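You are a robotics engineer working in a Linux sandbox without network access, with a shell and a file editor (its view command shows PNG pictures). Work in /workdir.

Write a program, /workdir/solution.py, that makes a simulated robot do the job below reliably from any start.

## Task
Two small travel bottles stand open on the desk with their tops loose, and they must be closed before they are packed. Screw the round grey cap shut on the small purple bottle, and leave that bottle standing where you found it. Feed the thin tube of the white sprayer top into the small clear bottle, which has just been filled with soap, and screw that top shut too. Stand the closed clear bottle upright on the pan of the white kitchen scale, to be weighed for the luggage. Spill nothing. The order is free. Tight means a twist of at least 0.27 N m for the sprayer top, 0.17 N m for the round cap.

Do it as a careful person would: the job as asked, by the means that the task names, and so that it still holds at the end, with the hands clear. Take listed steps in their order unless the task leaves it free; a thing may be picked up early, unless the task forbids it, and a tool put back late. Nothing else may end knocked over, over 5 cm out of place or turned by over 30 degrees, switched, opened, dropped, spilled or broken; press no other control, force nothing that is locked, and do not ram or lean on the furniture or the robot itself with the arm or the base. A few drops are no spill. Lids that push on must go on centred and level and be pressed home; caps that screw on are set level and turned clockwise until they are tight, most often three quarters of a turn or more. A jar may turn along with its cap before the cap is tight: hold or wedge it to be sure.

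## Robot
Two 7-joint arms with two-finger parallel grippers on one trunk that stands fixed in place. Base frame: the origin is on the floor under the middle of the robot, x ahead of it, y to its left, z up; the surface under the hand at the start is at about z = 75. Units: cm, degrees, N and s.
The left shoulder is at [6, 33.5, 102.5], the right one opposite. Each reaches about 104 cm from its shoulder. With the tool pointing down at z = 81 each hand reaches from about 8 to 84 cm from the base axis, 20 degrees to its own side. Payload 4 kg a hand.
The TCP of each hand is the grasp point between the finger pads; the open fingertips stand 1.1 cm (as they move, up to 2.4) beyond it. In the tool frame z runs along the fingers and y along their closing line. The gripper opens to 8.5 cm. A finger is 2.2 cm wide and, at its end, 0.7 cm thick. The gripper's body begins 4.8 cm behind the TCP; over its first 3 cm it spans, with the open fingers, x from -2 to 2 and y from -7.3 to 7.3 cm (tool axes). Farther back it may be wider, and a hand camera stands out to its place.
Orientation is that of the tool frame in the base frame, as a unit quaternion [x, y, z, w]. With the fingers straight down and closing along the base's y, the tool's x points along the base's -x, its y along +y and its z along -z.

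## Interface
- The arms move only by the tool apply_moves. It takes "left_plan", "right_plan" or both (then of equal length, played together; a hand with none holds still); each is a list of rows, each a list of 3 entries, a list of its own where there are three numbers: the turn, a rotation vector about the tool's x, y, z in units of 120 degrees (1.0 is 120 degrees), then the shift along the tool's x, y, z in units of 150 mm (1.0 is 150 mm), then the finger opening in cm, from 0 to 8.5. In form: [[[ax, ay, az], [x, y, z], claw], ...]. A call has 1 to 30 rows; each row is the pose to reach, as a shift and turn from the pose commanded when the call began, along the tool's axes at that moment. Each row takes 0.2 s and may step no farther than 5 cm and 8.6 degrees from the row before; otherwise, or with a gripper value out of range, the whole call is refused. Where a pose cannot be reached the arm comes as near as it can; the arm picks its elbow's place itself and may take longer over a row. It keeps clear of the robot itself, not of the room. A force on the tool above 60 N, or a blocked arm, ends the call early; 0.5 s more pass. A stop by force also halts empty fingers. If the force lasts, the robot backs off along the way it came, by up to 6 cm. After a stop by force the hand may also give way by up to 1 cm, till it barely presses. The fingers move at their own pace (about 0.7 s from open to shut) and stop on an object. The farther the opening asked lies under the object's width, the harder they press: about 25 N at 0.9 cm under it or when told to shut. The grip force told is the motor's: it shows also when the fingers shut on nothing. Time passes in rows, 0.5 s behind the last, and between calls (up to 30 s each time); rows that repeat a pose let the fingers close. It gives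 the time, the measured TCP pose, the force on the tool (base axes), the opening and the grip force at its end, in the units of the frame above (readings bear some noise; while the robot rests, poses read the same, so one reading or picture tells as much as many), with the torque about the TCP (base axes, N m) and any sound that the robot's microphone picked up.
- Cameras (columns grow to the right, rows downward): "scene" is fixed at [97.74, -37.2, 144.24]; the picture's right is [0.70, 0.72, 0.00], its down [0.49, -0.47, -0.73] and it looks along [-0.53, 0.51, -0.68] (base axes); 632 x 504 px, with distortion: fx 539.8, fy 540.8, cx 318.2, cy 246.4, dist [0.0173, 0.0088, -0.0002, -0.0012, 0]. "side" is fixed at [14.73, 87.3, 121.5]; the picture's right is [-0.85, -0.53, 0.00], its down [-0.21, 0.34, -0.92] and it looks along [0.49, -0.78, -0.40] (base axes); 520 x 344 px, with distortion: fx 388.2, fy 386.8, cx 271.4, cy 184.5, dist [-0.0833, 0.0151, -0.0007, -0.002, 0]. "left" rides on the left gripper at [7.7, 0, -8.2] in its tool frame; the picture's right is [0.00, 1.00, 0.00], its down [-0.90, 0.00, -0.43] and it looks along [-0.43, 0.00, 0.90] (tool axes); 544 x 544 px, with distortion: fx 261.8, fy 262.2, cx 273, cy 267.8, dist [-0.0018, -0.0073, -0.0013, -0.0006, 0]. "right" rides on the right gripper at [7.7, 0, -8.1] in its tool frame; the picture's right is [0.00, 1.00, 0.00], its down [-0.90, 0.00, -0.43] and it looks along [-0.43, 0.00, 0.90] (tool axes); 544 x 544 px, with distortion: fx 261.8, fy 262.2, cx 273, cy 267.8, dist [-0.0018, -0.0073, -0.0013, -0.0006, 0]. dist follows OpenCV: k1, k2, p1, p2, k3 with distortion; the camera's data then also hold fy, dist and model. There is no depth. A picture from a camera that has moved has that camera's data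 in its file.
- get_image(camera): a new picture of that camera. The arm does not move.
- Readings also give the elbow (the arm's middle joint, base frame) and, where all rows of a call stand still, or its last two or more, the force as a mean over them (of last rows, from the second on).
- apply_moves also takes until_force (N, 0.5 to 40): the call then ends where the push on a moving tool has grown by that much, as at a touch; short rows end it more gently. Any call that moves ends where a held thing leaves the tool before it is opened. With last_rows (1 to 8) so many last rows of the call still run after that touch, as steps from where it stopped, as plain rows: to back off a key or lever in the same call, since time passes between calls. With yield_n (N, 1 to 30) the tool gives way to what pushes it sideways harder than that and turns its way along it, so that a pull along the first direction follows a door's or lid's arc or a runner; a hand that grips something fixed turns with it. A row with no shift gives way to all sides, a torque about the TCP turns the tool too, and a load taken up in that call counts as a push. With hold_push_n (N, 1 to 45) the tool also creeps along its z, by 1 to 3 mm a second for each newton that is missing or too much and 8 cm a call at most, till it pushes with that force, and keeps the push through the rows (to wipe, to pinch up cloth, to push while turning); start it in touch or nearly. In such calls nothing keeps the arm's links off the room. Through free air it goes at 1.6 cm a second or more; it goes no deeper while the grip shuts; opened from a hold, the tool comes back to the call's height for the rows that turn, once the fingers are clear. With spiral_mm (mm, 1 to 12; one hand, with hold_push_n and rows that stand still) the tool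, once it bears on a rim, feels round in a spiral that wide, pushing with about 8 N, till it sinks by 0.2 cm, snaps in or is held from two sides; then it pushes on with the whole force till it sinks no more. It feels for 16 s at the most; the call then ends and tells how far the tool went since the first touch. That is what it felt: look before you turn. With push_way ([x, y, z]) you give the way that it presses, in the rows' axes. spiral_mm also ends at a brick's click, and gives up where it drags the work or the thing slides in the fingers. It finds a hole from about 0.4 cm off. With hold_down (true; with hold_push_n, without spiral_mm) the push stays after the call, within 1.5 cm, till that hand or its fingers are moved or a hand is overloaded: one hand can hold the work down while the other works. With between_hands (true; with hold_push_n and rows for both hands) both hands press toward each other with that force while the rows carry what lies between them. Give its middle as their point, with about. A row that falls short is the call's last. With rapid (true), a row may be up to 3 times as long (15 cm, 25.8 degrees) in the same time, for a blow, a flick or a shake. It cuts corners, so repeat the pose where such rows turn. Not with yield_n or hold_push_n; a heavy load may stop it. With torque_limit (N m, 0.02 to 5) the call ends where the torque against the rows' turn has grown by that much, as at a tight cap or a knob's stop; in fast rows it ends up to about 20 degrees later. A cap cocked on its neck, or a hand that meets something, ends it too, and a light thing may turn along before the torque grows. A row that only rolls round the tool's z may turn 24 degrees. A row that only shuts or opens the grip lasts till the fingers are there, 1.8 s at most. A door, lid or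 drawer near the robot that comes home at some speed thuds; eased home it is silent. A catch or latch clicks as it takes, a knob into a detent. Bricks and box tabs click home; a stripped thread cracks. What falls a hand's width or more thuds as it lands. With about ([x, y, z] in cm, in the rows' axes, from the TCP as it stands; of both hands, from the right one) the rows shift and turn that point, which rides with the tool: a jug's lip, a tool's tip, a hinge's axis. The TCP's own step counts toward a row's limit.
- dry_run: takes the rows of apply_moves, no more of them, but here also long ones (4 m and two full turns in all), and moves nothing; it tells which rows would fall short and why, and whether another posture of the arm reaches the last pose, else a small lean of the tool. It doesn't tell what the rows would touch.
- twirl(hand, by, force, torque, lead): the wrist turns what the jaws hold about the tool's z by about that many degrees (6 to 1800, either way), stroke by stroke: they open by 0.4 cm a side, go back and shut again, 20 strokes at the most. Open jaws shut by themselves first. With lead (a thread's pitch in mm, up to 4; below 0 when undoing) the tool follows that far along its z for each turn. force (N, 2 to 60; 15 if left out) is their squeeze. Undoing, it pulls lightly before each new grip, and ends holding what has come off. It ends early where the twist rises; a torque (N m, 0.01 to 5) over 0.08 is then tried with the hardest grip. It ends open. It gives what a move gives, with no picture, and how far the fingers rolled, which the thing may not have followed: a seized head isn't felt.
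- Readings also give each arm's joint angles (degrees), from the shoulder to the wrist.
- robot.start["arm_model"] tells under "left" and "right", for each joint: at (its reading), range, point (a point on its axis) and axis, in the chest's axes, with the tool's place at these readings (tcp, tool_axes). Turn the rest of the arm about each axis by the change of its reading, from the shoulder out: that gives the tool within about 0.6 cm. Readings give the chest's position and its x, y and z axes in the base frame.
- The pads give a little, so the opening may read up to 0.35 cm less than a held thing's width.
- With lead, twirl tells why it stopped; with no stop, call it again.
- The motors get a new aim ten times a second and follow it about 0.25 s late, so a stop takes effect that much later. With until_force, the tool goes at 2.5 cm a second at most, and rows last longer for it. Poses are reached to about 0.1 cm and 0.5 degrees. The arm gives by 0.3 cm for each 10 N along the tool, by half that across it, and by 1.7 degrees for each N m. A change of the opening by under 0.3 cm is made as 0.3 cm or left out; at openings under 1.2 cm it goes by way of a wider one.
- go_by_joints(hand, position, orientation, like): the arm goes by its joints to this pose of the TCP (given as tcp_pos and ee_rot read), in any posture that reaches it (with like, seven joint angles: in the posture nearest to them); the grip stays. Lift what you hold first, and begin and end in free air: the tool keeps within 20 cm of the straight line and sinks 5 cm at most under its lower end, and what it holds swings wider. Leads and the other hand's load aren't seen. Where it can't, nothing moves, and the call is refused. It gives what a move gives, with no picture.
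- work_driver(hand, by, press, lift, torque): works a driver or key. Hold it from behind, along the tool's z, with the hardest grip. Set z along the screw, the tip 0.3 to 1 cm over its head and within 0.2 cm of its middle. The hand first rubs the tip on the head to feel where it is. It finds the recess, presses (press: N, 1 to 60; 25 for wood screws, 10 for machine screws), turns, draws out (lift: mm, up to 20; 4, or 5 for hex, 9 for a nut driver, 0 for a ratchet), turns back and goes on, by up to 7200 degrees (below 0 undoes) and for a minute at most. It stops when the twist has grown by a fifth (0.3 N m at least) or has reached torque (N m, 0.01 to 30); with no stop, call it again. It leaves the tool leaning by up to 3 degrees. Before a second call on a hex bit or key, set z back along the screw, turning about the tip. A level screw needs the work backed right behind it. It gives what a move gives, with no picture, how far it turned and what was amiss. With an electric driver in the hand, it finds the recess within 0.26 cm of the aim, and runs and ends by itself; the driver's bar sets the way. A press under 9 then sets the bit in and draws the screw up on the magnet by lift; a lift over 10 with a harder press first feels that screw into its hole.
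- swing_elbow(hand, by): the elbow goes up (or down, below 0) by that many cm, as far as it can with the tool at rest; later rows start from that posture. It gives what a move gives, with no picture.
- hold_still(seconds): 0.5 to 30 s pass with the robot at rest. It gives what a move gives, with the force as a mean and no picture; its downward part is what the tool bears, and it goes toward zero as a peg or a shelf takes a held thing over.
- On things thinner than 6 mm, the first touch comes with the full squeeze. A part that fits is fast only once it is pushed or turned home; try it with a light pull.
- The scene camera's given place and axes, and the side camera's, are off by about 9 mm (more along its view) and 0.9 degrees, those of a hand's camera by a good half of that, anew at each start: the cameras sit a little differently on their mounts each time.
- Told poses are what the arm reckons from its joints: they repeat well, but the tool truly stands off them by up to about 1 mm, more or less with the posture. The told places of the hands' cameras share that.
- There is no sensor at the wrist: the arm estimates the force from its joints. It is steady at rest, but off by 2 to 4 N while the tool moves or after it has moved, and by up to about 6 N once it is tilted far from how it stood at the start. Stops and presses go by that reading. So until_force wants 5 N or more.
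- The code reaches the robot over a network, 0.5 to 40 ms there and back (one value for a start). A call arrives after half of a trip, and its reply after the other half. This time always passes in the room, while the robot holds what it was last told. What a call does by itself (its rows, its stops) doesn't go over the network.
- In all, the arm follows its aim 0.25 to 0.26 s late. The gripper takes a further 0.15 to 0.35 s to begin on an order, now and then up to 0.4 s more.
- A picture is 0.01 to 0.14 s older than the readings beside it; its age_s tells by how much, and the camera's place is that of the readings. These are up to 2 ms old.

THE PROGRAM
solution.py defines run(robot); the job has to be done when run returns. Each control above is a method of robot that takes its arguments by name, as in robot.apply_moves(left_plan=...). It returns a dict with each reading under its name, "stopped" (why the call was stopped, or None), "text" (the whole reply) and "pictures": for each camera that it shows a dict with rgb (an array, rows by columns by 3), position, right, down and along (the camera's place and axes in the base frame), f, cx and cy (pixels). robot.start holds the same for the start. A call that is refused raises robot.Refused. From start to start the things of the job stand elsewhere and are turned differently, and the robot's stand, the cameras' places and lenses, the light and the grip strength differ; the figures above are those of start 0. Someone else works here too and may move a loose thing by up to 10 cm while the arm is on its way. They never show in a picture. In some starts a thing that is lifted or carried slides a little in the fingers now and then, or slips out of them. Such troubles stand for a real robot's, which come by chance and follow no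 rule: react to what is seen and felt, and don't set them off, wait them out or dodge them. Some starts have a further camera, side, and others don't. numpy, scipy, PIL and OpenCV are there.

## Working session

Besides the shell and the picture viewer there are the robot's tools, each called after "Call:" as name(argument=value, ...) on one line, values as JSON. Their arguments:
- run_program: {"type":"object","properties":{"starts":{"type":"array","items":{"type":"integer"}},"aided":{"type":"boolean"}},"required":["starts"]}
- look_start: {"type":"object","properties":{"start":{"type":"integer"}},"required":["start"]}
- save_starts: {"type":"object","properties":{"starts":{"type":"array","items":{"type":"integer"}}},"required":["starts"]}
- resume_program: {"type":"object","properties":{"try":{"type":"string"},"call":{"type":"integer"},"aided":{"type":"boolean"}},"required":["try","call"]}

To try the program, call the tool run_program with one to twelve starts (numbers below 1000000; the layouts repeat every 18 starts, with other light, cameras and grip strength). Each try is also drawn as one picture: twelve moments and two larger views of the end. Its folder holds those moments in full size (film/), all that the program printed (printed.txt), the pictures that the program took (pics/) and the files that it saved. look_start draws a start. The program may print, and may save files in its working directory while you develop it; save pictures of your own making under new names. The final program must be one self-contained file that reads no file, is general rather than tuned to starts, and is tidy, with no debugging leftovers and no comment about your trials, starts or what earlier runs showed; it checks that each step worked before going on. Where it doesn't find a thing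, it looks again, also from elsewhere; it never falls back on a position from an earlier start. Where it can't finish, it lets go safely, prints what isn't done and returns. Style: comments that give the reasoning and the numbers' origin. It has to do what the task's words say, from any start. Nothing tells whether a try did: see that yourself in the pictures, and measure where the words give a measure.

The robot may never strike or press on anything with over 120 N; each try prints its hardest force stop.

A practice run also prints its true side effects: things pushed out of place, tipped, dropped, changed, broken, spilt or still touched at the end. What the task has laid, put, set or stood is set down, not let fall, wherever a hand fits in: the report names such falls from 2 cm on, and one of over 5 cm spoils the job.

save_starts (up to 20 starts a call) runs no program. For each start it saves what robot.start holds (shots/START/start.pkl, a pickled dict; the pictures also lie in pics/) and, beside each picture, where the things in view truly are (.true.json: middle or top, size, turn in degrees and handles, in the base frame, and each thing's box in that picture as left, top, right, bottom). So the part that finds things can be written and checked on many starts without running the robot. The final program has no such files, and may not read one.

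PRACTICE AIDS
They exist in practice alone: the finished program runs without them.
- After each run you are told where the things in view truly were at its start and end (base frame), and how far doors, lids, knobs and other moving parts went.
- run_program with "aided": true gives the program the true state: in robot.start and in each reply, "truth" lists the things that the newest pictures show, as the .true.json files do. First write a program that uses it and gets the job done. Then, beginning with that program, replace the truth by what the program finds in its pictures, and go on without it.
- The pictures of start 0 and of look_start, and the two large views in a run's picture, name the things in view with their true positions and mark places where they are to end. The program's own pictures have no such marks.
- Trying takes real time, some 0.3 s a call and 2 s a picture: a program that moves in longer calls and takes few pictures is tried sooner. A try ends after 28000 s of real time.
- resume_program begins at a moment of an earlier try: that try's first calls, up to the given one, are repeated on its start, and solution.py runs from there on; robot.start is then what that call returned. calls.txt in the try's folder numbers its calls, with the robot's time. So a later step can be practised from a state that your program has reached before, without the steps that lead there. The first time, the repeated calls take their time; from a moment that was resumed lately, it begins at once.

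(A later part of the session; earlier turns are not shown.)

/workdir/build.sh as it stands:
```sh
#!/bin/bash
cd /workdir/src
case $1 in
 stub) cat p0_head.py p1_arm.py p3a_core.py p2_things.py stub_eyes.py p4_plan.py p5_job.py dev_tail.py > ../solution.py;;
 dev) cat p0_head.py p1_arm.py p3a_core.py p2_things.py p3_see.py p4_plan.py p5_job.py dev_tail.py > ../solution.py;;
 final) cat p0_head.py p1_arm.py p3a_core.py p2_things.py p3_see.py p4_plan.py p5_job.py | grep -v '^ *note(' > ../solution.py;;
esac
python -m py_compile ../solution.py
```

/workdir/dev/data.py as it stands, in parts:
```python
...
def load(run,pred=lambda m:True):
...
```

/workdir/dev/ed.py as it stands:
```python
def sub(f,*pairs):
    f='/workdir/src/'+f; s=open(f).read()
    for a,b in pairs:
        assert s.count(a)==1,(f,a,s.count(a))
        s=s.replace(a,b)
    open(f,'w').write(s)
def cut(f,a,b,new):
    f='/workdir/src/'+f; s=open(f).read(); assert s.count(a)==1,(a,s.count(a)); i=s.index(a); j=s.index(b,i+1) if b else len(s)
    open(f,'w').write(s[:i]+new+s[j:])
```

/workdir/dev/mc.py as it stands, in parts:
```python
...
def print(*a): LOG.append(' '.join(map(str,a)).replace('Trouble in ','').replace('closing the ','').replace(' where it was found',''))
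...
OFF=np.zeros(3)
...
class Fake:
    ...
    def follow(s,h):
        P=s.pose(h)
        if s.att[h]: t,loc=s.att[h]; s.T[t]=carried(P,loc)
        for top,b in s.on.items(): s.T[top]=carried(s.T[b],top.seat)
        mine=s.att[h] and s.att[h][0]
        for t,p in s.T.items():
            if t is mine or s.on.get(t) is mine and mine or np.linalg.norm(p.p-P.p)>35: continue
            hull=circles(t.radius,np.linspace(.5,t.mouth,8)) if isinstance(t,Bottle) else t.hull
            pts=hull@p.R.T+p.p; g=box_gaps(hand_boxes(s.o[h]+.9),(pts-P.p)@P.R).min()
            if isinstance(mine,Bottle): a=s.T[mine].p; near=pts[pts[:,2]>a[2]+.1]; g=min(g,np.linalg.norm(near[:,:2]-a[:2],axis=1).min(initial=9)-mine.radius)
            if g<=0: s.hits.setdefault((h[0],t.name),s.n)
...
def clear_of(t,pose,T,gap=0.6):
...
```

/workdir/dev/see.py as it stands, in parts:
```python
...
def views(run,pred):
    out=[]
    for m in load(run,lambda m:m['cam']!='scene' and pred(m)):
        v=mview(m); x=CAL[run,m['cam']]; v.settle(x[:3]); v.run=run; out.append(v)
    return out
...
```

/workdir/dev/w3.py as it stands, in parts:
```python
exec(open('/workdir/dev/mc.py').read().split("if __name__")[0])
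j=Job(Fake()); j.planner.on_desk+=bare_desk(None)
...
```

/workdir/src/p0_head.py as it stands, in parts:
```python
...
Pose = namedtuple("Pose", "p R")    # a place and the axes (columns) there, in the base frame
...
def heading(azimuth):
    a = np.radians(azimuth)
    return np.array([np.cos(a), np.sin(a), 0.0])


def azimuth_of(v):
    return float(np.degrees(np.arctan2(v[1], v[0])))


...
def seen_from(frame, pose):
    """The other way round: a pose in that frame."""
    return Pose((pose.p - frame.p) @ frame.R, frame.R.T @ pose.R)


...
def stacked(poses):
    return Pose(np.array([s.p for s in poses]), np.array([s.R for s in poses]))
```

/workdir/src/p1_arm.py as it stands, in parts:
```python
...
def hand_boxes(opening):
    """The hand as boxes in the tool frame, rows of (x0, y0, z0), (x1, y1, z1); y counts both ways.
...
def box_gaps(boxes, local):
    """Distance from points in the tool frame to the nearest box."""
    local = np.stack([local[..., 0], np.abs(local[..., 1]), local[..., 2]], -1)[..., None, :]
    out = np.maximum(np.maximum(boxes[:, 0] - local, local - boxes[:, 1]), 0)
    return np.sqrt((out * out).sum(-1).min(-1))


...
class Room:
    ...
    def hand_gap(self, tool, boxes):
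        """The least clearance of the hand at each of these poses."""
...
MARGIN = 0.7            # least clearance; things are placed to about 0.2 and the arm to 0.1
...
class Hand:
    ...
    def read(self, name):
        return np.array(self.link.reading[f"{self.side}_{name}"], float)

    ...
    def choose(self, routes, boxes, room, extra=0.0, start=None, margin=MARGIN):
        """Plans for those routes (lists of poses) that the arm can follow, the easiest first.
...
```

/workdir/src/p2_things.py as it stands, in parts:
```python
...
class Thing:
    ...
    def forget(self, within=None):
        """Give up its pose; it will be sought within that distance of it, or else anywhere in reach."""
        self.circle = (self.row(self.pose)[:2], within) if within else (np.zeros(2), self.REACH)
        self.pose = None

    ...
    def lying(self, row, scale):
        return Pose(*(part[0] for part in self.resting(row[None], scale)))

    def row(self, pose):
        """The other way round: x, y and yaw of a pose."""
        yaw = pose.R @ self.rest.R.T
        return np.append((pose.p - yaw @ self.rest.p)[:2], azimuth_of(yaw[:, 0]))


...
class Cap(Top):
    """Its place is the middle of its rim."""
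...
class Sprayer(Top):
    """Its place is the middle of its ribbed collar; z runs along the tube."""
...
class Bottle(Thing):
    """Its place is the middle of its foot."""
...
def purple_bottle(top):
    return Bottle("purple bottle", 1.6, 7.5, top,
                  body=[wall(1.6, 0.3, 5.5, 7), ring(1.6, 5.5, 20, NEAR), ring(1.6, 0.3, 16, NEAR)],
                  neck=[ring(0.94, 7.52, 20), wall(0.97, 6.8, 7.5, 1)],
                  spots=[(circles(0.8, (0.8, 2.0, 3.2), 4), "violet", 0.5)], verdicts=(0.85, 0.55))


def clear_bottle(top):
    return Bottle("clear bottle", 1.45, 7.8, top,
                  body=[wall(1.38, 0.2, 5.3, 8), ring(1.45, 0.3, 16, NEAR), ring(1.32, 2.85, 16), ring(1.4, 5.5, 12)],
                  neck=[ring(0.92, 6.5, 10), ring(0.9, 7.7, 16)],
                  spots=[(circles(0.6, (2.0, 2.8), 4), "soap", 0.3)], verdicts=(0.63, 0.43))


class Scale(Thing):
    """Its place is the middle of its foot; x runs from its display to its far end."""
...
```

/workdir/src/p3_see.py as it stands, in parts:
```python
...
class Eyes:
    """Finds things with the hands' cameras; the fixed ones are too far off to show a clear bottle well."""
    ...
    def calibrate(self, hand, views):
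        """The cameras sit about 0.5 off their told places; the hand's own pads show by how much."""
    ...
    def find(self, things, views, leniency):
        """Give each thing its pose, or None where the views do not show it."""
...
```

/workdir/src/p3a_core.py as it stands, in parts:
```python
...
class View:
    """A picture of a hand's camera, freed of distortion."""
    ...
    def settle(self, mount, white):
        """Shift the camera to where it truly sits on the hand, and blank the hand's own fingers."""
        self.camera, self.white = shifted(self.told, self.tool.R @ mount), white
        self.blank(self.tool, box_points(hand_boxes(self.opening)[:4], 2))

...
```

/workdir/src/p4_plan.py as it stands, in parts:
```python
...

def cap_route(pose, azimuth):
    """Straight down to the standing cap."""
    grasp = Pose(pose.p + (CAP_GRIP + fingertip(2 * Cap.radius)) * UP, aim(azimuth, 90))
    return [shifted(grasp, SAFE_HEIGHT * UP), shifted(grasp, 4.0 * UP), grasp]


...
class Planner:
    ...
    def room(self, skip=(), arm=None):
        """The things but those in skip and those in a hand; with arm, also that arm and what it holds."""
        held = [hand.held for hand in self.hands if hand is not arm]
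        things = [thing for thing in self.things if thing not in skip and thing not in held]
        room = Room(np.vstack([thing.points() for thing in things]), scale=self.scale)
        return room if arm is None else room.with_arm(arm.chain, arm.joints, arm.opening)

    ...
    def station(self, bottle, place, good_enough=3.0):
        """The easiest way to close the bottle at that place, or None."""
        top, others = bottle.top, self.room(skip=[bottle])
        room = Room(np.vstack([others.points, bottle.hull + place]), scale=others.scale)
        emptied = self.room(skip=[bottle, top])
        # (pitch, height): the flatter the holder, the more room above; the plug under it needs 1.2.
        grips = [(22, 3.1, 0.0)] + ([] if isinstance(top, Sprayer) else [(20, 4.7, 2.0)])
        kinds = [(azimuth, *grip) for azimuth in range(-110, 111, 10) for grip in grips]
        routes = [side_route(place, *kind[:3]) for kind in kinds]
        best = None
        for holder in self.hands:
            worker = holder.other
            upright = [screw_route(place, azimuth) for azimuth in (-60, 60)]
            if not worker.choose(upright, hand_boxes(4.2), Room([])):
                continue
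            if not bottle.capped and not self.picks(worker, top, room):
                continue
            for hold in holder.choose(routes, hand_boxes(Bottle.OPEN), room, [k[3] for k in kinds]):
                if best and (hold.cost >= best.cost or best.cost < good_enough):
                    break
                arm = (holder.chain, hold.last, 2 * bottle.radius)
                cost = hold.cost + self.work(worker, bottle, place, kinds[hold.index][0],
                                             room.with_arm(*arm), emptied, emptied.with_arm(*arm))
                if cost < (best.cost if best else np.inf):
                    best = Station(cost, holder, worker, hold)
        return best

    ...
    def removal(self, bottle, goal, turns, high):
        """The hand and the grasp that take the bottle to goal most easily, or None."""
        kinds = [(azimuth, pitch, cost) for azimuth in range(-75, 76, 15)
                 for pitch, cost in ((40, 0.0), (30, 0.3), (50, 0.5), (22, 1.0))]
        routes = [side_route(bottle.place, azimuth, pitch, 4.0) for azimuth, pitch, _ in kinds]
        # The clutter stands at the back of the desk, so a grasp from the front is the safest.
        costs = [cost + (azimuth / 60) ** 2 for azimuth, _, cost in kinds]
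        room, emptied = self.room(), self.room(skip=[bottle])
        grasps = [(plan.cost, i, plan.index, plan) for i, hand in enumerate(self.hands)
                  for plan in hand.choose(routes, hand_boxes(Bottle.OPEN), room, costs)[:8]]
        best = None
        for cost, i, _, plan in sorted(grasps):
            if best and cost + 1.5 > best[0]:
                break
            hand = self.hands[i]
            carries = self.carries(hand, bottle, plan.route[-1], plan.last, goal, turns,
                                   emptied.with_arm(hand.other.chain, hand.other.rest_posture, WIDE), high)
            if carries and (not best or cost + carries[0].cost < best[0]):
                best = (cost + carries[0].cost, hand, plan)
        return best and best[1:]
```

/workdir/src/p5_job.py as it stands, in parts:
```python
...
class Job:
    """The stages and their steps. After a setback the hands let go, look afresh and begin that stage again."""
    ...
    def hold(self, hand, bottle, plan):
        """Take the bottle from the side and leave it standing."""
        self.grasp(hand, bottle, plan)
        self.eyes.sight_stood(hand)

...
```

```bash
cd /workdir; cat runs/036_start86/pics/035_right.json; echo; grep -h "search sprayer" runs/029_start68/log.txt runs/033_start930002/log.txt; cat > dev/rf.py <<'E'
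# replay from an unaided run's pictures
import os; os.environ['OPENBLAS_NUM_THREADS']='1'
import sys,glob,json,pickle,time
exec(''.join(open(f'/workdir/src/{f}.py').read() for f in('p0_head','p1_arm','p3a_core','p2_things','p3_see')))
def note(*a): print(*a)
def err(*a): return ''
class N:
    def __init__(s,n): s.side=n
def cam(j): return Pose(np.array(j['position']),np.column_stack([j[a] for a in('right','down','along')]))
S0=pickle.load(open('/workdir/shots/0/start.pkl','rb'))
MOUNT={h:seen_from(Pose(np.array(S0[h+'_tcp_pos']),Rotation.from_quat(S0[h+'_ee_rot']).as_matrix()),cam(S0['pictures'][h])) for h in('left','right')}
def fview(f,opening=8.51):
    j=json.load(open(f[:-4]+'.json')); j['rgb']=cv2.imread(f)[:,:,::-1].copy(); h='left' if 'left' in f else 'right'
    c=cam(j); R=Rotation.from_matrix(c.R@MOUNT[h].R.T).as_matrix(); v=View(j,Pose(c.p-R@MOUNT[h].p,R),opening); v.side=h; v.file=f; return v
def files(run): return [p for p in sorted(glob.glob(f'/workdir/runs/{run}/pics/*.png'),key=lambda p:int(os.path.basename(p).split('_')[0])) if not os.path.basename(p).startswith('000_')]
class W:
    def __init__(s,run,n=12):
        s.cap,s.sprayer,s.scale=Cap(),Sprayer(),Scale(); s.purple,s.clear=purple_bottle(s.cap),clear_bottle(s.sprayer)
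        s.things=[s.scale,s.purple,s.clear,s.sprayer,s.cap]; s.eyes=Eyes(None,s.scale)
        s.views=[fview(f) for f in files(run)[:n]]
        for h in('left','right'): s.eyes.calibrate(N(h),[v for v in s.views[:12] if v.side==h])
        for v in s.views: v.settle(*s.eyes.cameras[v.side])
E
cat > /tmp/t.py <<'E'
exec(open('/workdir/dev/rf.py').read())
w=W('036_start86',26); print(w.eyes.cameras)
w.eyes.find(w.things,w.views[:12],1.0); print([t.name for t in w.things if t.pose is None])
w.sprayer.forget(); w.eyes.find(w.things,w.views,.85); print([t.name for t in w.things if t.pose is None])
E
python /tmp/t.py
```

```text
{"position": [74.35, -24.09, 100.82], "right": [0.0011, -1.0, -0.0], "down": [-0.991, -0.0011, 0.1336], "along": [-0.1336, -0.0001, -0.991], "f": 261.8, "cx": 273.0, "cy": 267.8, "fy": 262.2, "dist": [-0.0018, -0.0073, -0.0013, -0.0006, 0], "model": "radial", "age_s": 0.027}
search sprayer top [ 66.17 -19.7  198.97] [0.7  0.58 0.58] err [-0.06 -0.05] -1
search sprayer top [ 66.34 -19.54 200.05] [0.71 0.59 0.59] err [0.12 0.11] -0
search sprayer top [ 59.95 -31.99 339.57] [0.67 0.52 0.51] err [0.06 0.23] -1
{'left': (array([-0.04      , -0.90727273, -0.86727273]), array([4.955827, 4.934474, 4.882802], dtype=float32)), 'right': (array([-0.07454545,  0.        , -0.04      ]), array([5.1357985, 5.170484 , 5.159055 ], dtype=float32))}
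search kitchen scale [49.35  4.93 -0.49] [1.23 0.75 0.72] 
search purple bottle [ 62.78 -18.28   0.  ] [1.13 1.13 1.13] 
search clear bottle [ 74.68 -29.1    0.  ] [0.99 0.99 0.99] 
search sprayer top [ 42.03 -43.32  -4.13] [0.56 0.55 0.55] 
search round cap [ 51.71 -16.98   0.  ] [1.46 1.37 1.37] 
['sprayer top']
search kitchen scale [49.35  4.92 -0.73] [1.22 0.46 0.44] 
search purple bottle [ 62.56 -18.02   0.  ] [1.26 1.23 1.22] 
search clear bottle [ 74.68 -29.13   0.  ] [0.93 0.92 0.92] 
search sprayer top [ 66.39 -19.82 200.99] [0.66 0.55 0.54] 
search round cap [ 51.72 -16.98   0.  ] [1.43 1.38 1.38] 
[]
```

```bash
cd /workdir; grep -h "WATCH\|^##\|^search sp" runs/029_start68/log.txt | cut -c1-170; echo; grep -h "WATCH\|^##\|^search sp" runs/033_start930002/log.txt | cut -c1-170; echo; grep "WATCH" runs/0{26,27,28,29,31,33}*/log.txt | grep "in None" | cut -c1-190; cat dev/tplan.py; sed -n 60,140p dev/mc.py
```

```text
search sprayer top [ 66.17 -19.7  198.97] [0.7  0.58 0.58] err [-0.06 -0.05] -1
   WATCH clear sprayer hood in None [ 68.  -19.   76.1] -> [66.  -8.2 76.1] tilt 97 yaw 94.0
   WATCH travel spray bottle in right [-0.05  0.14  1.18] -> [-0.26  0.06  0.84] tilt 4 yaw -63.0
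   WATCH clear sprayer hood in None [ 52.1 -12.1  84.4] -> [59.7 10.  87.2] tilt 0 yaw -14.0
   WATCH clear sprayer hood in None [59.7 10.  87.2] -> [59.9 10.2 86.1] tilt 0 yaw -14.0

search sprayer top [ 66.34 -19.54 200.05] [0.71 0.59 0.59] err [0.12 0.11] -0
   WATCH clear sprayer hood in None [ 68.  -19.   76.1] -> [ 58.1 -31.4  76.1] tilt 97 yaw 73.0
## Trouble in closing the clear bottle: no free way for the right arm
search sprayer top [ 59.95 -31.99 339.57] [0.67 0.52 0.51] err [0.06 0.23] -1
   WATCH travel spray bottle in left [ 0.57 -0.05  0.4 ] -> [-0.08 -0.07  0.32] tilt 6 yaw -116.0
   WATCH clear sprayer hood in None [59.9 11.5 87.1] -> [59.9 10.3 86.1] tilt 0 yaw 103.0

runs/028_start61/log.txt:   WATCH clear sprayer hood in None [55.6  0.  84.3] -> [59.8 37.9 87.1] tilt 0 yaw -39.0
runs/028_start61/log.txt:   WATCH clear sprayer hood in None [59.8 37.9 87.1] -> [59.8 37.8 86.1] tilt 0 yaw -38.0
runs/028_start62/log.txt:   WATCH clear sprayer hood in None [60.5 23.5 87.2] -> [60.7 23.9 86.1] tilt 0 yaw 39.0
runs/028_start65/log.txt:   WATCH clear sprayer hood in None [71.5 -2.1 76.1] -> [ 67.1 -13.5  76.1] tilt 97 yaw -22.0
runs/028_start65/log.txt:   WATCH clear sprayer hood in None [59.8 -8.1 84.4] -> [64.6 10.  87.2] tilt 1 yaw -48.0
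runs/028_start65/log.txt:   WATCH clear sprayer hood in None [64.6 10.  87.2] -> [64.6  9.9 86.1] tilt 0 yaw -47.0
runs/028_start66/log.txt:   WATCH clear sprayer hood in None [44.3 28.6 86.6] -> [44.5 28.9 86.1] tilt 0 yaw -6.0
runs/028_start67/log.txt:   WATCH clear sprayer hood in None [64.9 40.2 87.2] -> [64.9 40.3 86.1] tilt 0 yaw -69.0
runs/029_start51/log.txt:   WATCH clear sprayer hood in None [60.  -7.8 84.4] -> [64.8 13.9 87.2] tilt 0 yaw -78.0
runs/029_start51/log.txt:   WATCH clear sprayer hood in None [64.8 13.9 87.2] -> [64.9 13.7 86.1] tilt 0 yaw -78.0
runs/029_start52/log.txt:   WATCH clear sprayer hood in None [59.8 38.6 87.3] -> [59.8 38.8 86.1] tilt 0 yaw 42.0
runs/029_start53/log.txt:   WATCH clear sprayer hood in None [59.6 30.7 87.1] -> [59.6 30.6 86.1] tilt 0 yaw 28.0
runs/029_start57/log.txt:   WATCH clear sprayer hood in None [ 55.8 -16.1  84.4] -> [59.8  5.  87.2] tilt 1 yaw 6.0
runs/029_start57/log.txt:   WATCH clear sprayer hood in None [59.8  5.  87.2] -> [59.9  5.1 86.1] tilt 0 yaw 5.0
runs/029_start58/log.txt:   WATCH clear sprayer hood in None [ 47.8 -20.2  84.4] -> [54.7  1.6 87.1] tilt 1 yaw 7.0
runs/029_start58/log.txt:   WATCH clear sprayer hood in None [54.7  1.6 87.1] -> [54.7  1.6 86.1] tilt 0 yaw 8.0
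runs/029_start59/log.txt:   WATCH clear sprayer hood in None [ 56.  -11.7  84.4] -> [60.   4.9 87.1] tilt 0 yaw -68.0
runs/029_start59/log.txt:   WATCH clear sprayer hood in None [60.   4.9 87.1] -> [60.   4.9 86.1] tilt 0 yaw -68.0
runs/029_start63/log.txt:   WATCH clear sprayer hood in None [55.9 -3.9 84.4] -> [54.5 23.9 87.1] tilt 1 yaw -29.0
runs/029_start63/log.txt:   WATCH clear sprayer hood in None [54.5 23.9 87.1] -> [54.6 23.8 86.1] tilt 0 yaw -29.0
runs/029_start68/log.txt:   WATCH clear sprayer hood in None [ 68.  -19.   76.1] -> [66.  -8.2 76.1] tilt 97 yaw 94.0
runs/029_start68/log.txt:   WATCH clear sprayer hood in None [ 52.1 -12.1  84.4] -> [59.7 10.  87.2] tilt 0 yaw -14.0
runs/029_start68/log.txt:   WATCH clear sprayer hood in None [59.7 10.  87.2] -> [59.9 10.2 86.1] tilt 0 yaw -14.0
runs/031_start64/log.txt:   WATCH clear sprayer hood in None [ 51.9 -12.   84.4] -> [59.8 10.6 87.2] tilt 0 yaw -32.0
runs/031_start64/log.txt:   WATCH clear sprayer hood in None [59.8 10.6 87.2] -> [59.7 10.7 86.1] tilt 0 yaw -28.0
runs/033_start100003/log.txt:   WATCH clear sprayer hood in None [65.  40.6 87.7] -> [64.9 40.5 86.1] tilt 0 yaw -67.0
runs/033_start250011/log.txt:   WATCH clear sprayer hood in None [54.9 23.7 87.8] -> [55.  23.8 86.1] tilt 0 yaw 18.0
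runs/033_start400014/log.txt:   WATCH clear sprayer hood in None [59.3 47.5 87.5] -> [59.7 47.4 86.1] tilt 0 yaw -51.0
runs/033_start555555/log.txt:   WATCH clear sprayer hood in None [ 56.1 -16.   84.4] -> [59.9  5.4 87.6] tilt 0 yaw 143.0
runs/033_start555555/log.txt:   WATCH clear sprayer hood in None [59.9  5.4 87.6] -> [60.   5.4 86.1] tilt 0 yaw 143.0
runs/033_start700001/log.txt:   WATCH clear sprayer hood in None [59.8 30.2 87.7] -> [60.  30.3 86.1] tilt 0 yaw 17.0
runs/033_start812345/log.txt:   WATCH clear sprayer hood in None [ 59.7 -27.8  84.4] -> [59.6  5.3 87.8] tilt 0 yaw -73.0
runs/033_start812345/log.txt:   WATCH clear sprayer hood in None [59.6  5.3 87.8] -> [59.6  5.4 86.1] tilt 0 yaw -73.0
runs/033_start930002/log.txt:   WATCH clear sprayer hood in None [ 68.  -19.   76.1] -> [ 58.1 -31.4  76.1] tilt 97 yaw 73.0
runs/033_start930002/log.txt:   WATCH clear sprayer hood in None [59.9 11.5 87.1] -> [59.9 10.3 86.1] tilt 0 yaw 103.0
runs/033_start999999/log.txt:   WATCH clear sprayer hood in None [55.  23.9 87.8] -> [55.1 24.  86.1] tilt 0 yaw 21.0
import pickle,numpy as np,time,json,sys
exec(''.join(open(f'/workdir/src/{f}.py').read() for f in('p0_head','p1_arm','p3a_core','p2_things','stub_eyes','p4_plan','p5_job')))
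def load(k):
    s=pickle.load(open(f'/workdir/shots/{k}/start.pkl','rb'))
    j=json.load(open(f'/workdir/shots/{k}/pics/000_scene.true.json')); j=j['things'] if isinstance(j,dict) else j
    globals()['TRUTH']={t['name']:t for t in j}
    class R: start=s
    job=Job(R); job.eyes.find(job.things,[])
    return job
def desc(st):
    if not st: return None
    R=st.hold.route[-1].R
    return '%.1f %s az%.0f p%.0f'%(st.cost,st.holder.side,azimuth_of(R[:,2]),-np.degrees(np.arcsin(R[2,2])))
if __name__=='__main__':
  for k in map(int,sys.argv[1:]):
    j=load(k); P,pu,cl,cap,sp,sc=j.planner,j.purple,j.clear,j.cap,j.sprayer,j.scale; t=time.time()
    st=P.station(pu,pu.place); out=[k,'purple',desc(st),'%.1fs'%(time.time()-t)]; t=time.time()
    P.on_desk+=[cap.place,pu.place]; cap.pose=None; pu.capped=True
    st=P.station(cl,cl.place); out+=['| clear',desc(st)]
    if not st:
        spots=P.work_spots(cl)
        if not spots:
            h,take,lay,pose=P.relay(cl); P.on_desk+=[sp.place]; sp.pose=pose; out+=['RELAY',h.side,take.index,sp.row(pose).round()]; spots=P.work_spots(cl)
        out+=[len(spots),'%.1fs'%(time.time()-t)]; t=time.time()
        for spot in spots:
            r=P.removal(cl,spot,ANY_TURN,False)
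            if r:
                R=r[1].route[-1].R; P.on_desk+=[cl.place]
                out+=[spot[:2],r[0].side,'az%.0f p%.0f'%(azimuth_of(R[:,2]),-np.degrees(np.arcsin(R[2,2])))]; cl.pose=Pose(spot,np.eye(3)); break
        out+=['%.1fs'%(time.time()-t)]; t=time.time()
        st=P.station(cl,cl.place); out+=[desc(st)]
    if st:
        P.on_desk+=[sp.place]; sp.pose=None; cl.capped=True
        c=P.carries(st.holder,cl,st.hold.route[-1],st.hold.last,sc.pan,ANY_TURN,P.room(skip=[cl]))
        out+=['| scale',c and '%.1f h%.1f'%(c[0].cost,c[0].route[1].p[2]-c[0].route[0].p[2]),'%.1fs'%(time.time()-t)]
        if not c: r=P.removal(cl,sc.pan,ANY_TURN,False); out+=[r and r[0].side]
    print(*out,flush=True)
        if s.event and s.event(s,hand): return s.reply(stopped='the thing left the tool')
        return s.reply()
    def grip(s,h,o):
        P=s.pose(h)
        if o>s.o[h]+.05:
            s.o[h]=o
            if s.att[h]:
                t=s.att[h][0]; s.att[h]=None; p=s.T[t]
                b=next((b for b in s.T if isinstance(b,Bottle) and b.top is t and np.linalg.norm(p.p-s.T[b].p-t.seat.p)<.6),None)
                if b: s.on[t]=b; s.turned[t]=0
                else:
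                    new=t.lying(t.row(p),s.scale())
                    if np.linalg.norm(new.p-p.p)>1: LOG.append('FALL %s %.1f'%(t.name,np.linalg.norm(new.p-p.p)))
                    s.T[t]=new
        elif o<s.o[h]-.05 and not s.att[h]:
            s.o[h]=o; c=P.p+1.2*P.R[:,2]; best=None
            for t,p in s.T.items():
                if isinstance(t,Scale): continue
                lo,hi=(1,6) if isinstance(t,Bottle) else (1,3) if isinstance(t,Cap) else (-3,0)
                d=np.linalg.norm(p.p+np.linspace(lo,hi,9)[:,None]*p.R[:,2]-c,axis=1).min()
                if d<1.6 and (not best or d<best[0]): best=(d,t)
            if best and o<2*best[1].radius:
                t=best[1]; s.o[h]=2*t.radius
                if t not in s.on: s.att[h]=(t,seen_from(P,s.T[t]))
    def scale(s):
        t=next(t for t in s.T if isinstance(t,Scale)); c=Scale(); c.pose=s.T[t]; return c
    def apply_moves(s,until_force=None,**k):
        (name,rows),=k.items(); h=name[:-5]; P=s.pose(h); assert 1<=len(rows)<=30
        for w,d,o in rows:
            goal=Pose(P.p+P.R@d*15,P.R@turn(np.array(w)*120))
            s.q[h]=s.C[h].solve(stacked([goal]),s.q[h][None],6)[0][0]; s.grip(h,o); s.follow(h)
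            if until_force and s.att[h]:
                t=s.att[h][0]; p=s.T[t].p
                if isinstance(t,Bottle): z=floor_under(p,s.scale(),t.radius)
                else: z=max([s.T[b].p[2]+t.seat.p[2] for b in s.T if isinstance(b,Bottle) and np.linalg.norm(s.T[b].p[:2]-p[:2])<1]+[0])
                if p[2]<z:
                    s.q[h]=s.C[h].solve(stacked([shifted(goal,(z-p[2])*UP)]),s.q[h][None],6)[0][0]; s.follow(h); return s.reply(stopped='touch')
        if s.event and s.event(s,h): return s.reply(stopped='the thing left the tool')
        return s.reply()
    def twirl(s,hand,by,force,torque,lead):
        s.grip(hand,s.o[hand]+1.3); c=s.pose(hand).p; t=min(s.on,key=lambda t:np.linalg.norm(s.T[t].p-c))
        r=min(by,t.THREAD-s.turned[t]); s.turned[t]+=r; P=s.pose(hand); s.o[hand]=2*t.radius+1.3
        for a in np.linspace(0,r,6): s.q[hand]=s.C[hand].solve(stacked([Pose(P.p,P.R@turn([0,0,a]))]),s.q[hand][None],4)[0][0]
        return s.reply(**{'fingers rolled':r,'stopped':'twist' if r<by else None})
def clear_of(t,pose,T,gap=0.6):
    hull=lambda t,p:(t.hull@p.R.T+p.p)[:,:2]
    for o,p in T.items():
        if o is t: continue
        for a,pa,b,pb in((t,pose,o,p),(o,p,t,pose)):
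            if isinstance(a,Scale):
                c=Scale(); c.pose=pa
                if c.covers(b.hull@pb.R.T+pb.p,gap).any(): return False
        if np.linalg.norm(hull(t,pose)[:,None]-hull(o,p),axis=2).min()<gap or np.linalg.norm(pose.p[:2]-p.p[:2])<2.5: return False
    return True
def trial(seed,mode):
    g=np.random.default_rng(seed); LOG.clear(); R=Fake(); j=Job(R); off=np.r_[g.choice([-5,0,5],2),0]; T=R.T; OFF[:]=off; NG.bit_generator.state=np.random.default_rng(seed).bit_generator.state
    T[j.cap]=j.cap.lying(off+[52,-12,0],None); T[j.sprayer]=j.sprayer.lying(off+[67.5,-5.5,56],None)
    for t,gen in((j.scale,lambda:[min(49.4,g.uniform(38,75)),g.uniform(-1,37),0]),(j.purple,lambda:[g.uniform(41,65),g.uniform(-35,30),0]),(j.clear,lambda:[g.uniform(69,85),g.uniform(-26,15),0])):
        while True:
            p=t.lying(off+gen(),None)
            if clear_of(t,p,T): T[t]=p; break
    desc=' '.join('%s%s'%(t.name[:2],t.row(T[t]).round()[:2].astype(int)) for t in j.things)
    home=[T[j.purple].p]; what=['']
    def shove(t,far,yaw):
        for _ in range(99):
            p=t.lying(t.row(T[t])+far*heading(g.uniform(0,360))+[0,0,yaw*g.uniform(-1,1)],None)
            if clear_of(t,p,T) and 40<p.p[0]-off[0]<85 and p.p[1]-off[1]>-35: T[t]=p; break
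        else: T[t]=t.lying(t.row(T[t]),None)
        what[0]+=' %s->%s'%(t.name,t.row(T[t]).round())
    if mode=='move':
        victim=j.things[g.integers(5)]
        def ev(R,h):
            if R.n>24 and R.att[h] is None and np.linalg.norm(R.pose(h).p-T[victim].p)<22 and victim not in R.on and not any(a and a[0] is victim for a in R.att.values()):
                R.event=None; shove(victim,g.uniform(4,10),0 if victim is j.scale else 40); home[0]=T[j.purple].p if victim is j.purple else home[0]
        R.event=ev
    if mode=='drop':
        victim=j.things[g.integers(2,5)]
        def ev(R,h):
            if R.att[h] and R.att[h][0] is victim and T[victim].p[2]>75.8+1.5*isinstance(victim,Top) and g.random()<.4:
                R.event=None; R.att[h]=None; R.o[h]=0; shove(victim,g.uniform(0,12) if isinstance(victim,Top) else .5,180); return True
        R.event=evgrep: runs/026*/log.txt: No such file or directory
grep: runs/027*/log.txt: No such file or directory
```

```bash
cd /workdir; python - <<'E'
import sys
sys.path.insert(0,'/workdir/dev')
from ed import *
sub('p4_plan.py',
('''def cap_route(pose, azimuth):
''','''def side_grasps(hand, bottle, routes, costs, room, others):
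    """Plans for such routes. As they shut, the pads must not catch one of the others that lies by the bottle."""
    gaps = others.hand_gap(stacked([route[-1] for route in routes]), hand_boxes(2 * bottle.radius))
    return hand.choose(routes, hand_boxes(Bottle.OPEN), room, np.where(gaps < MARGIN, np.inf, costs))


def cap_route(pose, azimuth):
'''),
('''holder.choose(routes, hand_boxes(Bottle.OPEN), room, [k[3] for k in kinds]):''','''side_grasps(holder, bottle, routes, [kind[3] for kind in kinds], room, others):'''),
('''hand.choose(routes, hand_boxes(Bottle.OPEN), room, costs)[:8]]''','''side_grasps(hand, bottle, routes, costs, room, emptied)[:8]]'''),
)
s=open('/workdir/dev/mc.py').read()
s=s.replace("g=box_gaps(hand_boxes(s.o[h]+.9),(pts-P.p)@P.R).min()","g=box_gaps(hand_boxes(s.o[h]+(0 if mine else .9)),(pts-P.p)@P.R).min()")
s=s.replace("    desc=' '.join('%s%s'%","""    if mode=='l14':
        OFF[:]=off=np.array([0,-5.,0])
        for t,r in((j.cap,[52,-17,0]),(j.sprayer,[66.22,-19.65,200]),(j.scale,[49.4,4.6,0]),(j.purple,[62.7,-18.2,0]),(j.clear,[74.6,-29,0])): T[t]=t.lying(np.array(r,float),None)
    if mode=='near':
        b=[j.purple,j.purple,j.clear][seed%3]; t=[j.sprayer,j.cap,j.sprayer][seed%3]
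        for _ in range(999):
            p=b.lying(t.row(T[t])*[1,1,0]+g.uniform(2.8,5.5)*heading(g.uniform(0,360)),None)
            if clear_of(b,p,T,.15): T[b]=p; break
    desc=' '.join('%s%s'%""")
open('/workdir/dev/mc.py','w').write(s)
E
sed -n 146,200p dev/mc.py; time python dev/mc.py l14 0 12
```

```text
            if R.att[h] and R.att[h][0] is victim and T[victim].p[2]>75.8+1.5*isinstance(victim,Top) and g.random()<.4:
                R.event=None; R.att[h]=None; R.o[h]=0; shove(victim,g.uniform(0,12) if isinstance(victim,Top) else .5,180); return True
        R.event=ev
    t0=time.process_time()
    try: j.run()
    except Exception: LOG.append(traceback.format_exc()[-700:])
    ok=all(R.turned.get(t)==t.THREAD for t in(j.cap,j.sprayer)) and np.linalg.norm(T[j.purple].p-home[0])<1.5 and np.linalg.norm(T[j.clear].p-R.scale().pan)<3.5 and not any(R.att.values())
    return ok,'%d %s n%d %.0fs %s%s %s %s'%(seed,'ok' if ok else 'FAIL',R.n,time.process_time()-t0,desc,what[0],R.hits or '',LOG or ''),bool(R.hits or len(LOG)>(mode!='plain'))
if __name__=='__main__':
    import multiprocessing as mp,functools
    mode=sys.argv[1]; seeds=range(int(sys.argv[2]),int(sys.argv[3])) if sys.argv[2][0]!=',' else [int(x) for x in sys.argv[2][1:].split(',')]; n=0
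    with mp.Pool(2) as P:
        for ok,text,odd in P.imap(functools.partial(trial,mode=mode),seeds):
            n+=ok
            if odd or not ok or len(seeds)<9: builtins.print(text[:900],flush=True)
    builtins.print(n,'of',len(seeds))
0 ok n141 4s ki[49  5] pu[ 63 -18] cl[ 75 -29] sp[ 66 -20] ro[ 52 -17] {('r', 'clear bottle'): 95} 
1 ok n143 4s ki[49  5] pu[ 63 -18] cl[ 75 -29] sp[ 66 -20] ro[ 52 -17] {('r', 'clear bottle'): 97} 
2 ok n142 4s ki[49  5] pu[ 63 -18] cl[ 75 -29] sp[ 66 -20] ro[ 52 -17] {('r', 'clear bottle'): 96} 
3 ok n143 4s ki[49  5] pu[ 63 -18] cl[ 75 -29] sp[ 66 -20] ro[ 52 -17] {('r', 'clear bottle'): 96} 
4 ok n141 4s ki[49  5] pu[ 63 -18] cl[ 75 -29] sp[ 66 -20] ro[ 52 -17] {('r', 'clear bottle'): 95} 
5 ok n142 4s ki[49  5] pu[ 63 -18] cl[ 75 -29] sp[ 66 -20] ro[ 52 -17] {('r', 'clear bottle'): 96} 
6 ok n142 4s ki[49  5] pu[ 63 -18] cl[ 75 -29] sp[ 66 -20] ro[ 52 -17] {('r', 'clear bottle'): 95} 
7 ok n139 5s ki[49  5] pu[ 63 -18] cl[ 75 -29] sp[ 66 -20] ro[ 52 -17] {('r', 'clear bottle'): 93} 
8 ok n144 4s ki[49  5] pu[ 63 -18] cl[ 75 -29] sp[ 66 -20] ro[ 52 -17] {('r', 'clear bottle'): 99} 
9 ok n145 4s ki[49  5] pu[ 63 -18] cl[ 75 -29] sp[ 66 -20] ro[ 52 -17] {('r', 'clear bottle'): 98} 
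10 ok n144 4s ki[49  5] pu[ 63 -18] cl[ 75 -29] sp[ 66 -20] ro[ 52 -17] {('r', 'clear bottle'): 98} 
11 ok n141 5s ki[49  5] pu[ 63 -18] cl[ 75 -29] sp[ 66 -20] ro[ 52 -17] {('r', 'clear bottle'): 95} 
12 of 12
real	0m27.705s
user	0m53.535s
sys	0m0.156s
```

```bash
cd /workdir; sed -i 's/(0 if mine else .9)/(0 if isinstance(mine,Bottle) else .9)/' dev/mc.py; python dev/mc.py l14 0 8; cat dev/tr.py; python dev/tr.py l14 0 | cut -c1-200 | tail -40
```

```text
0 ok n141 5s ki[49  5] pu[ 63 -18] cl[ 75 -29] sp[ 66 -20] ro[ 52 -17]  
1 ok n143 5s ki[49  5] pu[ 63 -18] cl[ 75 -29] sp[ 66 -20] ro[ 52 -17]  
2 ok n142 5s ki[49  5] pu[ 63 -18] cl[ 75 -29] sp[ 66 -20] ro[ 52 -17]  
3 ok n143 5s ki[49  5] pu[ 63 -18] cl[ 75 -29] sp[ 66 -20] ro[ 52 -17]  
4 ok n141 5s ki[49  5] pu[ 63 -18] cl[ 75 -29] sp[ 66 -20] ro[ 52 -17]  
5 ok n142 4s ki[49  5] pu[ 63 -18] cl[ 75 -29] sp[ 66 -20] ro[ 52 -17]  
6 ok n142 5s ki[49  5] pu[ 63 -18] cl[ 75 -29] sp[ 66 -20] ro[ 52 -17]  
7 ok n139 4s ki[49  5] pu[ 63 -18] cl[ 75 -29] sp[ 66 -20] ro[ 52 -17]  
8 of 8
import sys
exec(open('/workdir/dev/mc.py').read().split("if __name__")[0])
P=builtins.print; lo,hi=int(sys.argv[3]),int(sys.argv[4])
old=Fake.reply
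def reply(s,**k):
    r=old(s,**k)
    if lo<=s.n<=hi:
        f=sys._getframe(1); names=[]; h=f.f_locals.get('h') or f.f_locals.get('hand')
        while f and len(names)<9: names.append(f.f_code.co_name); f=f.f_back
        p=s.pose(h); P(s.n,h[0],p.p.round(1),'az%.0f pi%.0f'%(azimuth_of(p.R[:,2]),-np.degrees(np.arcsin(p.R[2,2]))),s.q[h].round().astype(int),'%.1f'%s.o[h],*[n for n in names[1:] if n not in('call','play','hop','trial','run','<module>')][:5],len(LOG))
    return r
Fake.reply=reply
P(trial(int(sys.argv[2]),sys.argv[1])[1][:600])Traceback (most recent call last):
  File "/workdir/dev/tr.py", line 3, in <module>
    P=builtins.print; lo,hi=int(sys.argv[3]),int(sys.argv[4])
                                ~~~~~~~~^^^
IndexError: list index out of range
```

```bash
cd /workdir; python dev/tr.py l14 0 26 100 | grep -v "roll\|stroke" | cut -c1-130; ./build.sh dev
```

```text
26 l [ 61.7 -12.7  90.5] az-80 pi20 [ 19  55   0  88  79 -57 -39] 6.6 travel travel grasp hold close 0
27 l [ 61.8 -13.6  83.9] az-80 pi20 [ 19  63  -1  85  75 -58 -32] 6.6 move descend grasp hold close 0
28 l [ 62.6 -17.2  80. ] az-80 pi20 [ 22  69  -1  79  73 -55 -32] 6.6 move descend grasp hold close 0
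29 l [ 62.6 -17.3  80. ] az-80 pi20 [ 22  69  -1  79  73 -55 -32] 6.6 move grasp hold close close_purple 0
30 l [ 62.6 -17.3  80. ] az-80 pi20 [ 22  69  -1  79  73 -55 -32] 3.2 grip grasp hold close close_purple 0
31 r [ 44.  -46.9  97. ] az0 pi70 [-27   7   0 118 -15  38  38] 5.4 grip grasp pick set_cap close 0
32 r [ 50.7 -33.   94.7] az28 pi80 [ -4  19   0 104  -7  48   9] 5.4 travel travel grasp pick set_cap 0
33 r [ 51.7 -17.   91.6] az-24 pi90 [ 19  31   0  90   0  59 -19] 5.4 travel travel grasp pick set_cap 0
34 r [ 52.1 -17.   82.6] az18 pi90 [ 19  38   0  96   0  46 -19] 5.4 move descend grasp pick set_cap 0
35 r [ 51.9 -17.   78.6] az17 pi90 [ 19  42   0  97   0  40 -19] 5.4 move descend grasp pick set_cap 0
36 r [ 51.9 -17.   78.6] az17 pi90 [ 19  42   0  97   0  40 -19] 3.0 grip grasp pick set_cap close 0
37 r [ 51.7 -17.   91.6] az19 pi90 [ 19  31   0  90   0  59 -19] 3.0 move withdraw pick set_cap close 0
38 r [ 56.7 -16.9 101.5] az36 pi82 [ 17  26   3  78  -4  68 -26] 3.0 travel travel set_cap close close_purple 0
39 r [ 62.7 -18.2  92. ] az-8 pi90 [ 15  43   0  65   0  71 -55] 3.0 travel travel set_cap close close_purple 0
40 r [ 62.7 -18.2  88.3] az113 pi90 [ 14  45   0  69   0  66 -55] 3.0 move descend lower_top set_cap close 0
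41 r [ 62.6 -18.2  88.3] az165 pi90 [ 15  45   0  69   0  66 -55] 3.0 move lower_top set_cap close close_purple 0
42 r [ 62.6 -18.2  85.3] az134 pi90 [ 15  47   0  71   0  62 -55] 3.0 touch_down feel_for_seat lower_top set_cap close 0
54 r [ 62.6 -18.2  92.8] az15 pi90 [ 15  43   0  65   0  72 -54] 4.3 move withdraw screw close close_purple 0
55 r [ 56.6 -35.2  96.2] az29 pi79 [-6 25  0 92 -8 55 -8] 4.3 travel park close close_purple 0
56 r [ 44.  -46.9  97. ] az0 pi70 [-27   7   0 118 -15  38  38] 4.3 travel park close close_purple 0
57 l [ 62.6 -17.3  80. ] az-80 pi20 [ 22  69  -1  79  73 -55 -32] 6.6 grip let_go leave close_purple 0
58 l [ 61.7 -12.7  90.5] az-80 pi20 [ 19  55   0  88  79 -57 -39] 6.6 move withdraw let_go leave close_purple 0
59 r [ 44.  -46.9  97. ] az0 pi70 [-27   7   0 118 -15  38  38] 4.2 grip grasp pick make_room close 0
60 l [78.8 18.8 97.5] az-24 pi28 [  3  39   0  98  48 -26 -13] 6.6 travel park travel grasp pick 0
61 l [65.7 46.5 97.8] az15 pi47 [-12  23   0 108  17   6  12] 6.6 travel park travel grasp pick 0
62 l [44.  46.9 97. ] az-0 pi70 [-27   7   0 118 -15  38  38] 6.6 travel park travel grasp pick 0
63 r [ 61.  -36.3  96.2] az38 pi81 [-7 32  0 79 -7 63 22] 4.2 travel travel grasp pick make_room 0
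64 r [ 68.3 -18.9  90.7] az-160 pi85 [13 57  0 40  1 88  7] 4.2 travel travel grasp pick make_room 0
65 r [ 68.6 -18.7  82.2] az-159 pi85 [13 61  0 46  1 77  7] 4.2 move descend grasp pick make_room 0
66 r [ 68.5 -18.9  77.7] az-159 pi85 [13 64  0 49  1 72  8] 4.2 move descend grasp pick make_room 0
67 r [ 68.5 -18.8  77.7] az-160 pi85 [13 64  0 49  1 72  7] 4.2 move grasp pick make_room close 0
68 r [ 68.5 -18.8  77.7] az-160 pi85 [13 64  0 49  1 72  7] 2.4 grip grasp pick make_room close 0
69 r [ 68.3 -18.9  90.7] az-160 pi85 [13 57  0 40  1 88  7] 2.4 move withdraw pick make_room close 0
70 r [ 64.8 -25.   91. ] az-99 pi88 [ 9 45  0 63  2 72 70] 2.4 travel travel put_down make_room close 0
71 r [ 58.2 -30.5  90.7] az-40 pi85 [  5  34   0  87   4  56 133] 2.4 travel travel put_down make_room close 0
72 r [ 58.2 -30.5  79.7] az-40 pi85 [  5  43   1  94   5  40 132] 2.4 move descend put_down make_room close 0
73 r [ 58.2 -30.5  77.7] az-40 pi85 [  5  45   1  94   5  38 132] 2.4 touch_down put_down make_room close close_clear 0
74 r [ 58.2 -30.5  77.7] az-40 pi85 [  5  45   1  94   5  38 132] 4.0 grip let_go leave make_room close 0
75 r [ 58.2 -30.5  90.7] az-40 pi85 [  5  34   0  87   4  56 133] 4.0 move withdraw let_go leave make_room 0
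76 l [44.  46.9 97. ] az-0 pi70 [-27   7   0 118 -15  38  38] 6.6 grip grasp hold close close_clear 0
77 r [ 44.  -46.9  97. ] az0 pi70 [-27   7   0 118 -15  38  38] 4.0 travel park travel grasp hold 0
78 l [72.6 18.6 95.4] az-52 pi50 [ -1  40   0  80 -48  44  71] 6.6 travel travel grasp hold close 0
79 l [ 73.8 -23.4  90.2] az-80 pi22 [ 24  73   0  42 -81  51 104] 6.6 travel travel grasp hold close 0
80 l [ 73.9 -24.3  82.5] az-80 pi22 [ 24  81  -1  37 -82  50 109] 6.6 move descend grasp hold close 0
81 l [ 74.4 -28.1  78.5] az-80 pi22 [ 28  91   1  20 -80  49 100] 6.6 move descend grasp hold close 0
82 l [ 74.4 -28.1  78.5] az-80 pi22 [ 28  91   1  20 -80  49 100] 2.9 grip grasp hold close close_clear 0
83 r [ 44.  -46.9  97. ] az0 pi70 [-27   7   0 118 -15  38  38] 4.2 grip grasp pick feed_sprayer close 0
84 r [ 62.7 -33.6  97.7] az-2 pi45 [  1  18   0 118 -59  -2  43] 4.2 travel travel grasp pick feed_sprayer 0
85 r [ 56.5 -29.1  90.7] az-39 pi45 [  28   30    0  118 -103  -41   48] 4.2 travel travel grasp pick feed_sprayer 0
86 r [ 57.7 -30.1  81.3] az-41 pi45 [ 29  43   4 118 -87 -38  27] 4.2 move descend grasp pick feed_sprayer 0
87 r [ 59.2 -31.5  77.7] az-39 pi45 [ 26  49   5 117 -76 -37  18] 4.2 move descend grasp pick feed_sprayer 0
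88 r [ 59.3 -31.3  77.7] az-40 pi45 [ 27  49   5 116 -79 -37  20] 4.2 move grasp pick feed_sprayer close 0
89 r [ 59.3 -31.3  77.7] az-40 pi45 [ 27  49   5 116 -79 -37  20] 2.4 grip grasp pick feed_sprayer close 0
90 r [ 56.5 -29.1  90.7] az-39 pi45 [  29   30    2  118 -103  -41   49] 2.4 move withdraw pick feed_sprayer close 0
91 r [ 67.4 -27.4  99.9] az0 pi42 [  11   21    4  110 -104   -5    4] 2.4 travel travel feed_sprayer close close_clear 0
92 r [ 73.2 -29.7  95.5] az25 pi38 [ -9  34   0 102 -96  26 -61] 2.4 travel travel feed_sprayer close close_clear 0
93 r [ 73.2 -29.7  92.3] az25 pi38 [  -9   38    1  103 -105   27  -51] 2.4 move descend lower_top feed_sprayer close 0
94 r [ 73.2 -29.7  91.1] az25 pi38 [  -8   39    1  103 -108   28  -48] 2.4 move descend lower_top feed_sprayer close 0
95 r [ 73.2 -29.7  85.2] az25 pi38 [  -6   46    4  105 -121   33  -35] 2.4 touch_down feel_for_seat lower_top feed_sprayer close 
96 r [ 73.2 -29.7  83.8] az25 pi38 [  -6   48    5  105 -123   35  -33] 2.4 touch_down feel_for_seat lower_top feed_sprayer close 
97 r [ 73.2 -29.7  83.8] az25 pi38 [  -6   48    5  105 -123   35  -33] 3.5 grip feed_sprayer close close_clear 0
98 r [ 70.7 -30.8  91. ] az25 pi38 [  -9   37    2  108 -111   31  -43] 3.5 move withdraw feed_sprayer close close_clear 0
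99 r [ 70.7 -30.8  91. ] az25 pi38 [  -9   37    2  108 -111   31  -43] 5.4 grip reach_top close close_clear 0
100 r [ 80.5 -28.  107.7] az36 pi27 [-10  37   3  80 -81  44 -43] 5.4 travel travel reach_top close close_clear 0
0 ok n141 4s ki[49  5] pu[ 63 -18] cl[ 75 -29] sp[ 66 -20] ro[ 52 -17]  /workdir/dev/tr.py:10: RuntimeWarning: invalid value encountered in arcsin
  p=s.pose(h); P(s.n,h[0],p.p.round(1),'az%.0f pi%.0f'%(azimuth_of(p.R[:,2]),-np.degrees(np.arcsin(p.R[2,2]))),s.q[h].round().astype(int),'%.1f'%s.o[h],*[n for n in names[1:] if n not in('call','play','hop','trial','run','<module>')][:5],len(LOG))
```

```bash
cd /workdir; timeout 570 python dev/mc.py near 0 60 | cut -c1-420
```

```text
3 ok n166 13s ki[52 24] pu[ 72 -14] cl[ 81 -11] sp[ 72 -10] ro[ 57 -17] {('l', 'sprayer top'): 27, ('r', 'sprayer top'): 64} 
13 ok n158 13s ki[54 35] pu[59 -8] cl[89  4] sp[72  0] ro[57 -7] {('r', 'round cap'): 27} 
23 ok n143 9s ki[44  9] pu[39 12] cl[62 -4] sp[62  0] ro[47 -7] {('r', 'sprayer top'): 68} 
33 ok n164 11s ki[54 34] pu[74 -1] cl[80  5] sp[72 -6] ro[ 57 -12] {('r', 'sprayer top'): 24} 
38 ok n135 4s ki[42 26] pu[37 19] cl[65 -2] sp[62 -6] ro[ 47 -12] {('l', 'sprayer top'): 68} 
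42 ok n142 12s ki[44 37] pu[66  3] cl[80 10] sp[62  0] ro[47 -7] {('r', 'sprayer top'): 28} 
52 ok n163 12s ki[54 19] pu[57 -9] cl[ 89 -10] sp[72 -6] ro[ 57 -12] {('r', 'round cap'): 27} 
60 of 60
```

```bash
cd /workdir; cat > /tmp/t2.py <<'E'
import sys,pickle
for d in('src_old_v4','src'):
    G={}; exec(''.join(open(f'/workdir/{d}/{f}.py').read() for f in('p0_head','p1_arm','p3a_core','p2_things','p3_see','p4_plan','p5_job')),G); globals().update(G)
    class R: start=pickle.load(open('/workdir/shots/86/start.pkl','rb'))
    j=Job(R)
    for t,r in((j.scale,[49.35,4.92,-.7]),(j.cap,[51.72,-16.98,0]),(j.sprayer,[66.39,-19.82,201]),(j.purple,[62.56,-18.02,0]),(j.clear,[74.68,-29.13,0])): t.pose=t.lying(np.array(r,float),None)
    st=j.planner.station(j.purple,j.purple.place); g=st.hold.route[-1]
    print(d,st.holder.side,g.p.round(1),round(azimuth_of(g.R[:,2])),'gap of the shut fingers %.2f'%j.planner.room(skip=[j.purple]).hand_gap(stacked([g]),hand_boxes(3.2))[0])
E
python /tmp/t2.py
python - <<'E'
s=open('/workdir/dev/mc.py').read()
s=s.replace("(0 if isinstance(mine,Bottle) else .9)","(.9 if (getattr(t,'top',0) is mine or s.on.get(getattr(t,'top',0)) or np.linalg.norm(pts-P.p-1.2*P.R[:,2],axis=1).min()<1.7) else 0)")
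open('/workdir/dev/mc.py','w').write(s)
E
timeout 500 python dev/mc.py near ,3,13,23,33,38,42,52 | cut -c1-300
```

```text
src_old_v4 left [ 62.4 -17.1  78.5] -80 gap of the shut fingers 0.61
src left [ 62.2 -17.1  78.5] -70 gap of the shut fingers 0.93
3 ok n166 13s ki[52 24] pu[ 72 -14] cl[ 81 -11] sp[ 72 -10] ro[ 57 -17] {('l', 'sprayer top'): 27, ('r', 'sprayer top'): 64} 
13 ok n158 14s ki[54 35] pu[59 -8] cl[89  4] sp[72  0] ro[57 -7] {('r', 'round cap'): 27} 
23 ok n143 9s ki[44  9] pu[39 12] cl[62 -4] sp[62  0] ro[47 -7] {('r', 'sprayer top'): 68} 
33 ok n164 12s ki[54 34] pu[74 -1] cl[80  5] sp[72 -6] ro[ 57 -12] {('r', 'sprayer top'): 24} 
38 ok n135 4s ki[42 26] pu[37 19] cl[65 -2] sp[62 -6] ro[ 47 -12] {('l', 'sprayer top'): 68} 
42 ok n142 11s ki[44 37] pu[66  3] cl[80 10] sp[62  0] ro[47 -7] {('r', 'sprayer top'): 28} 
52 ok n163 12s ki[54 19] pu[57 -9] cl[ 89 -10] sp[72 -6] ro[ 57 -12] {('r', 'round cap'): 27} 
7 of 7
```

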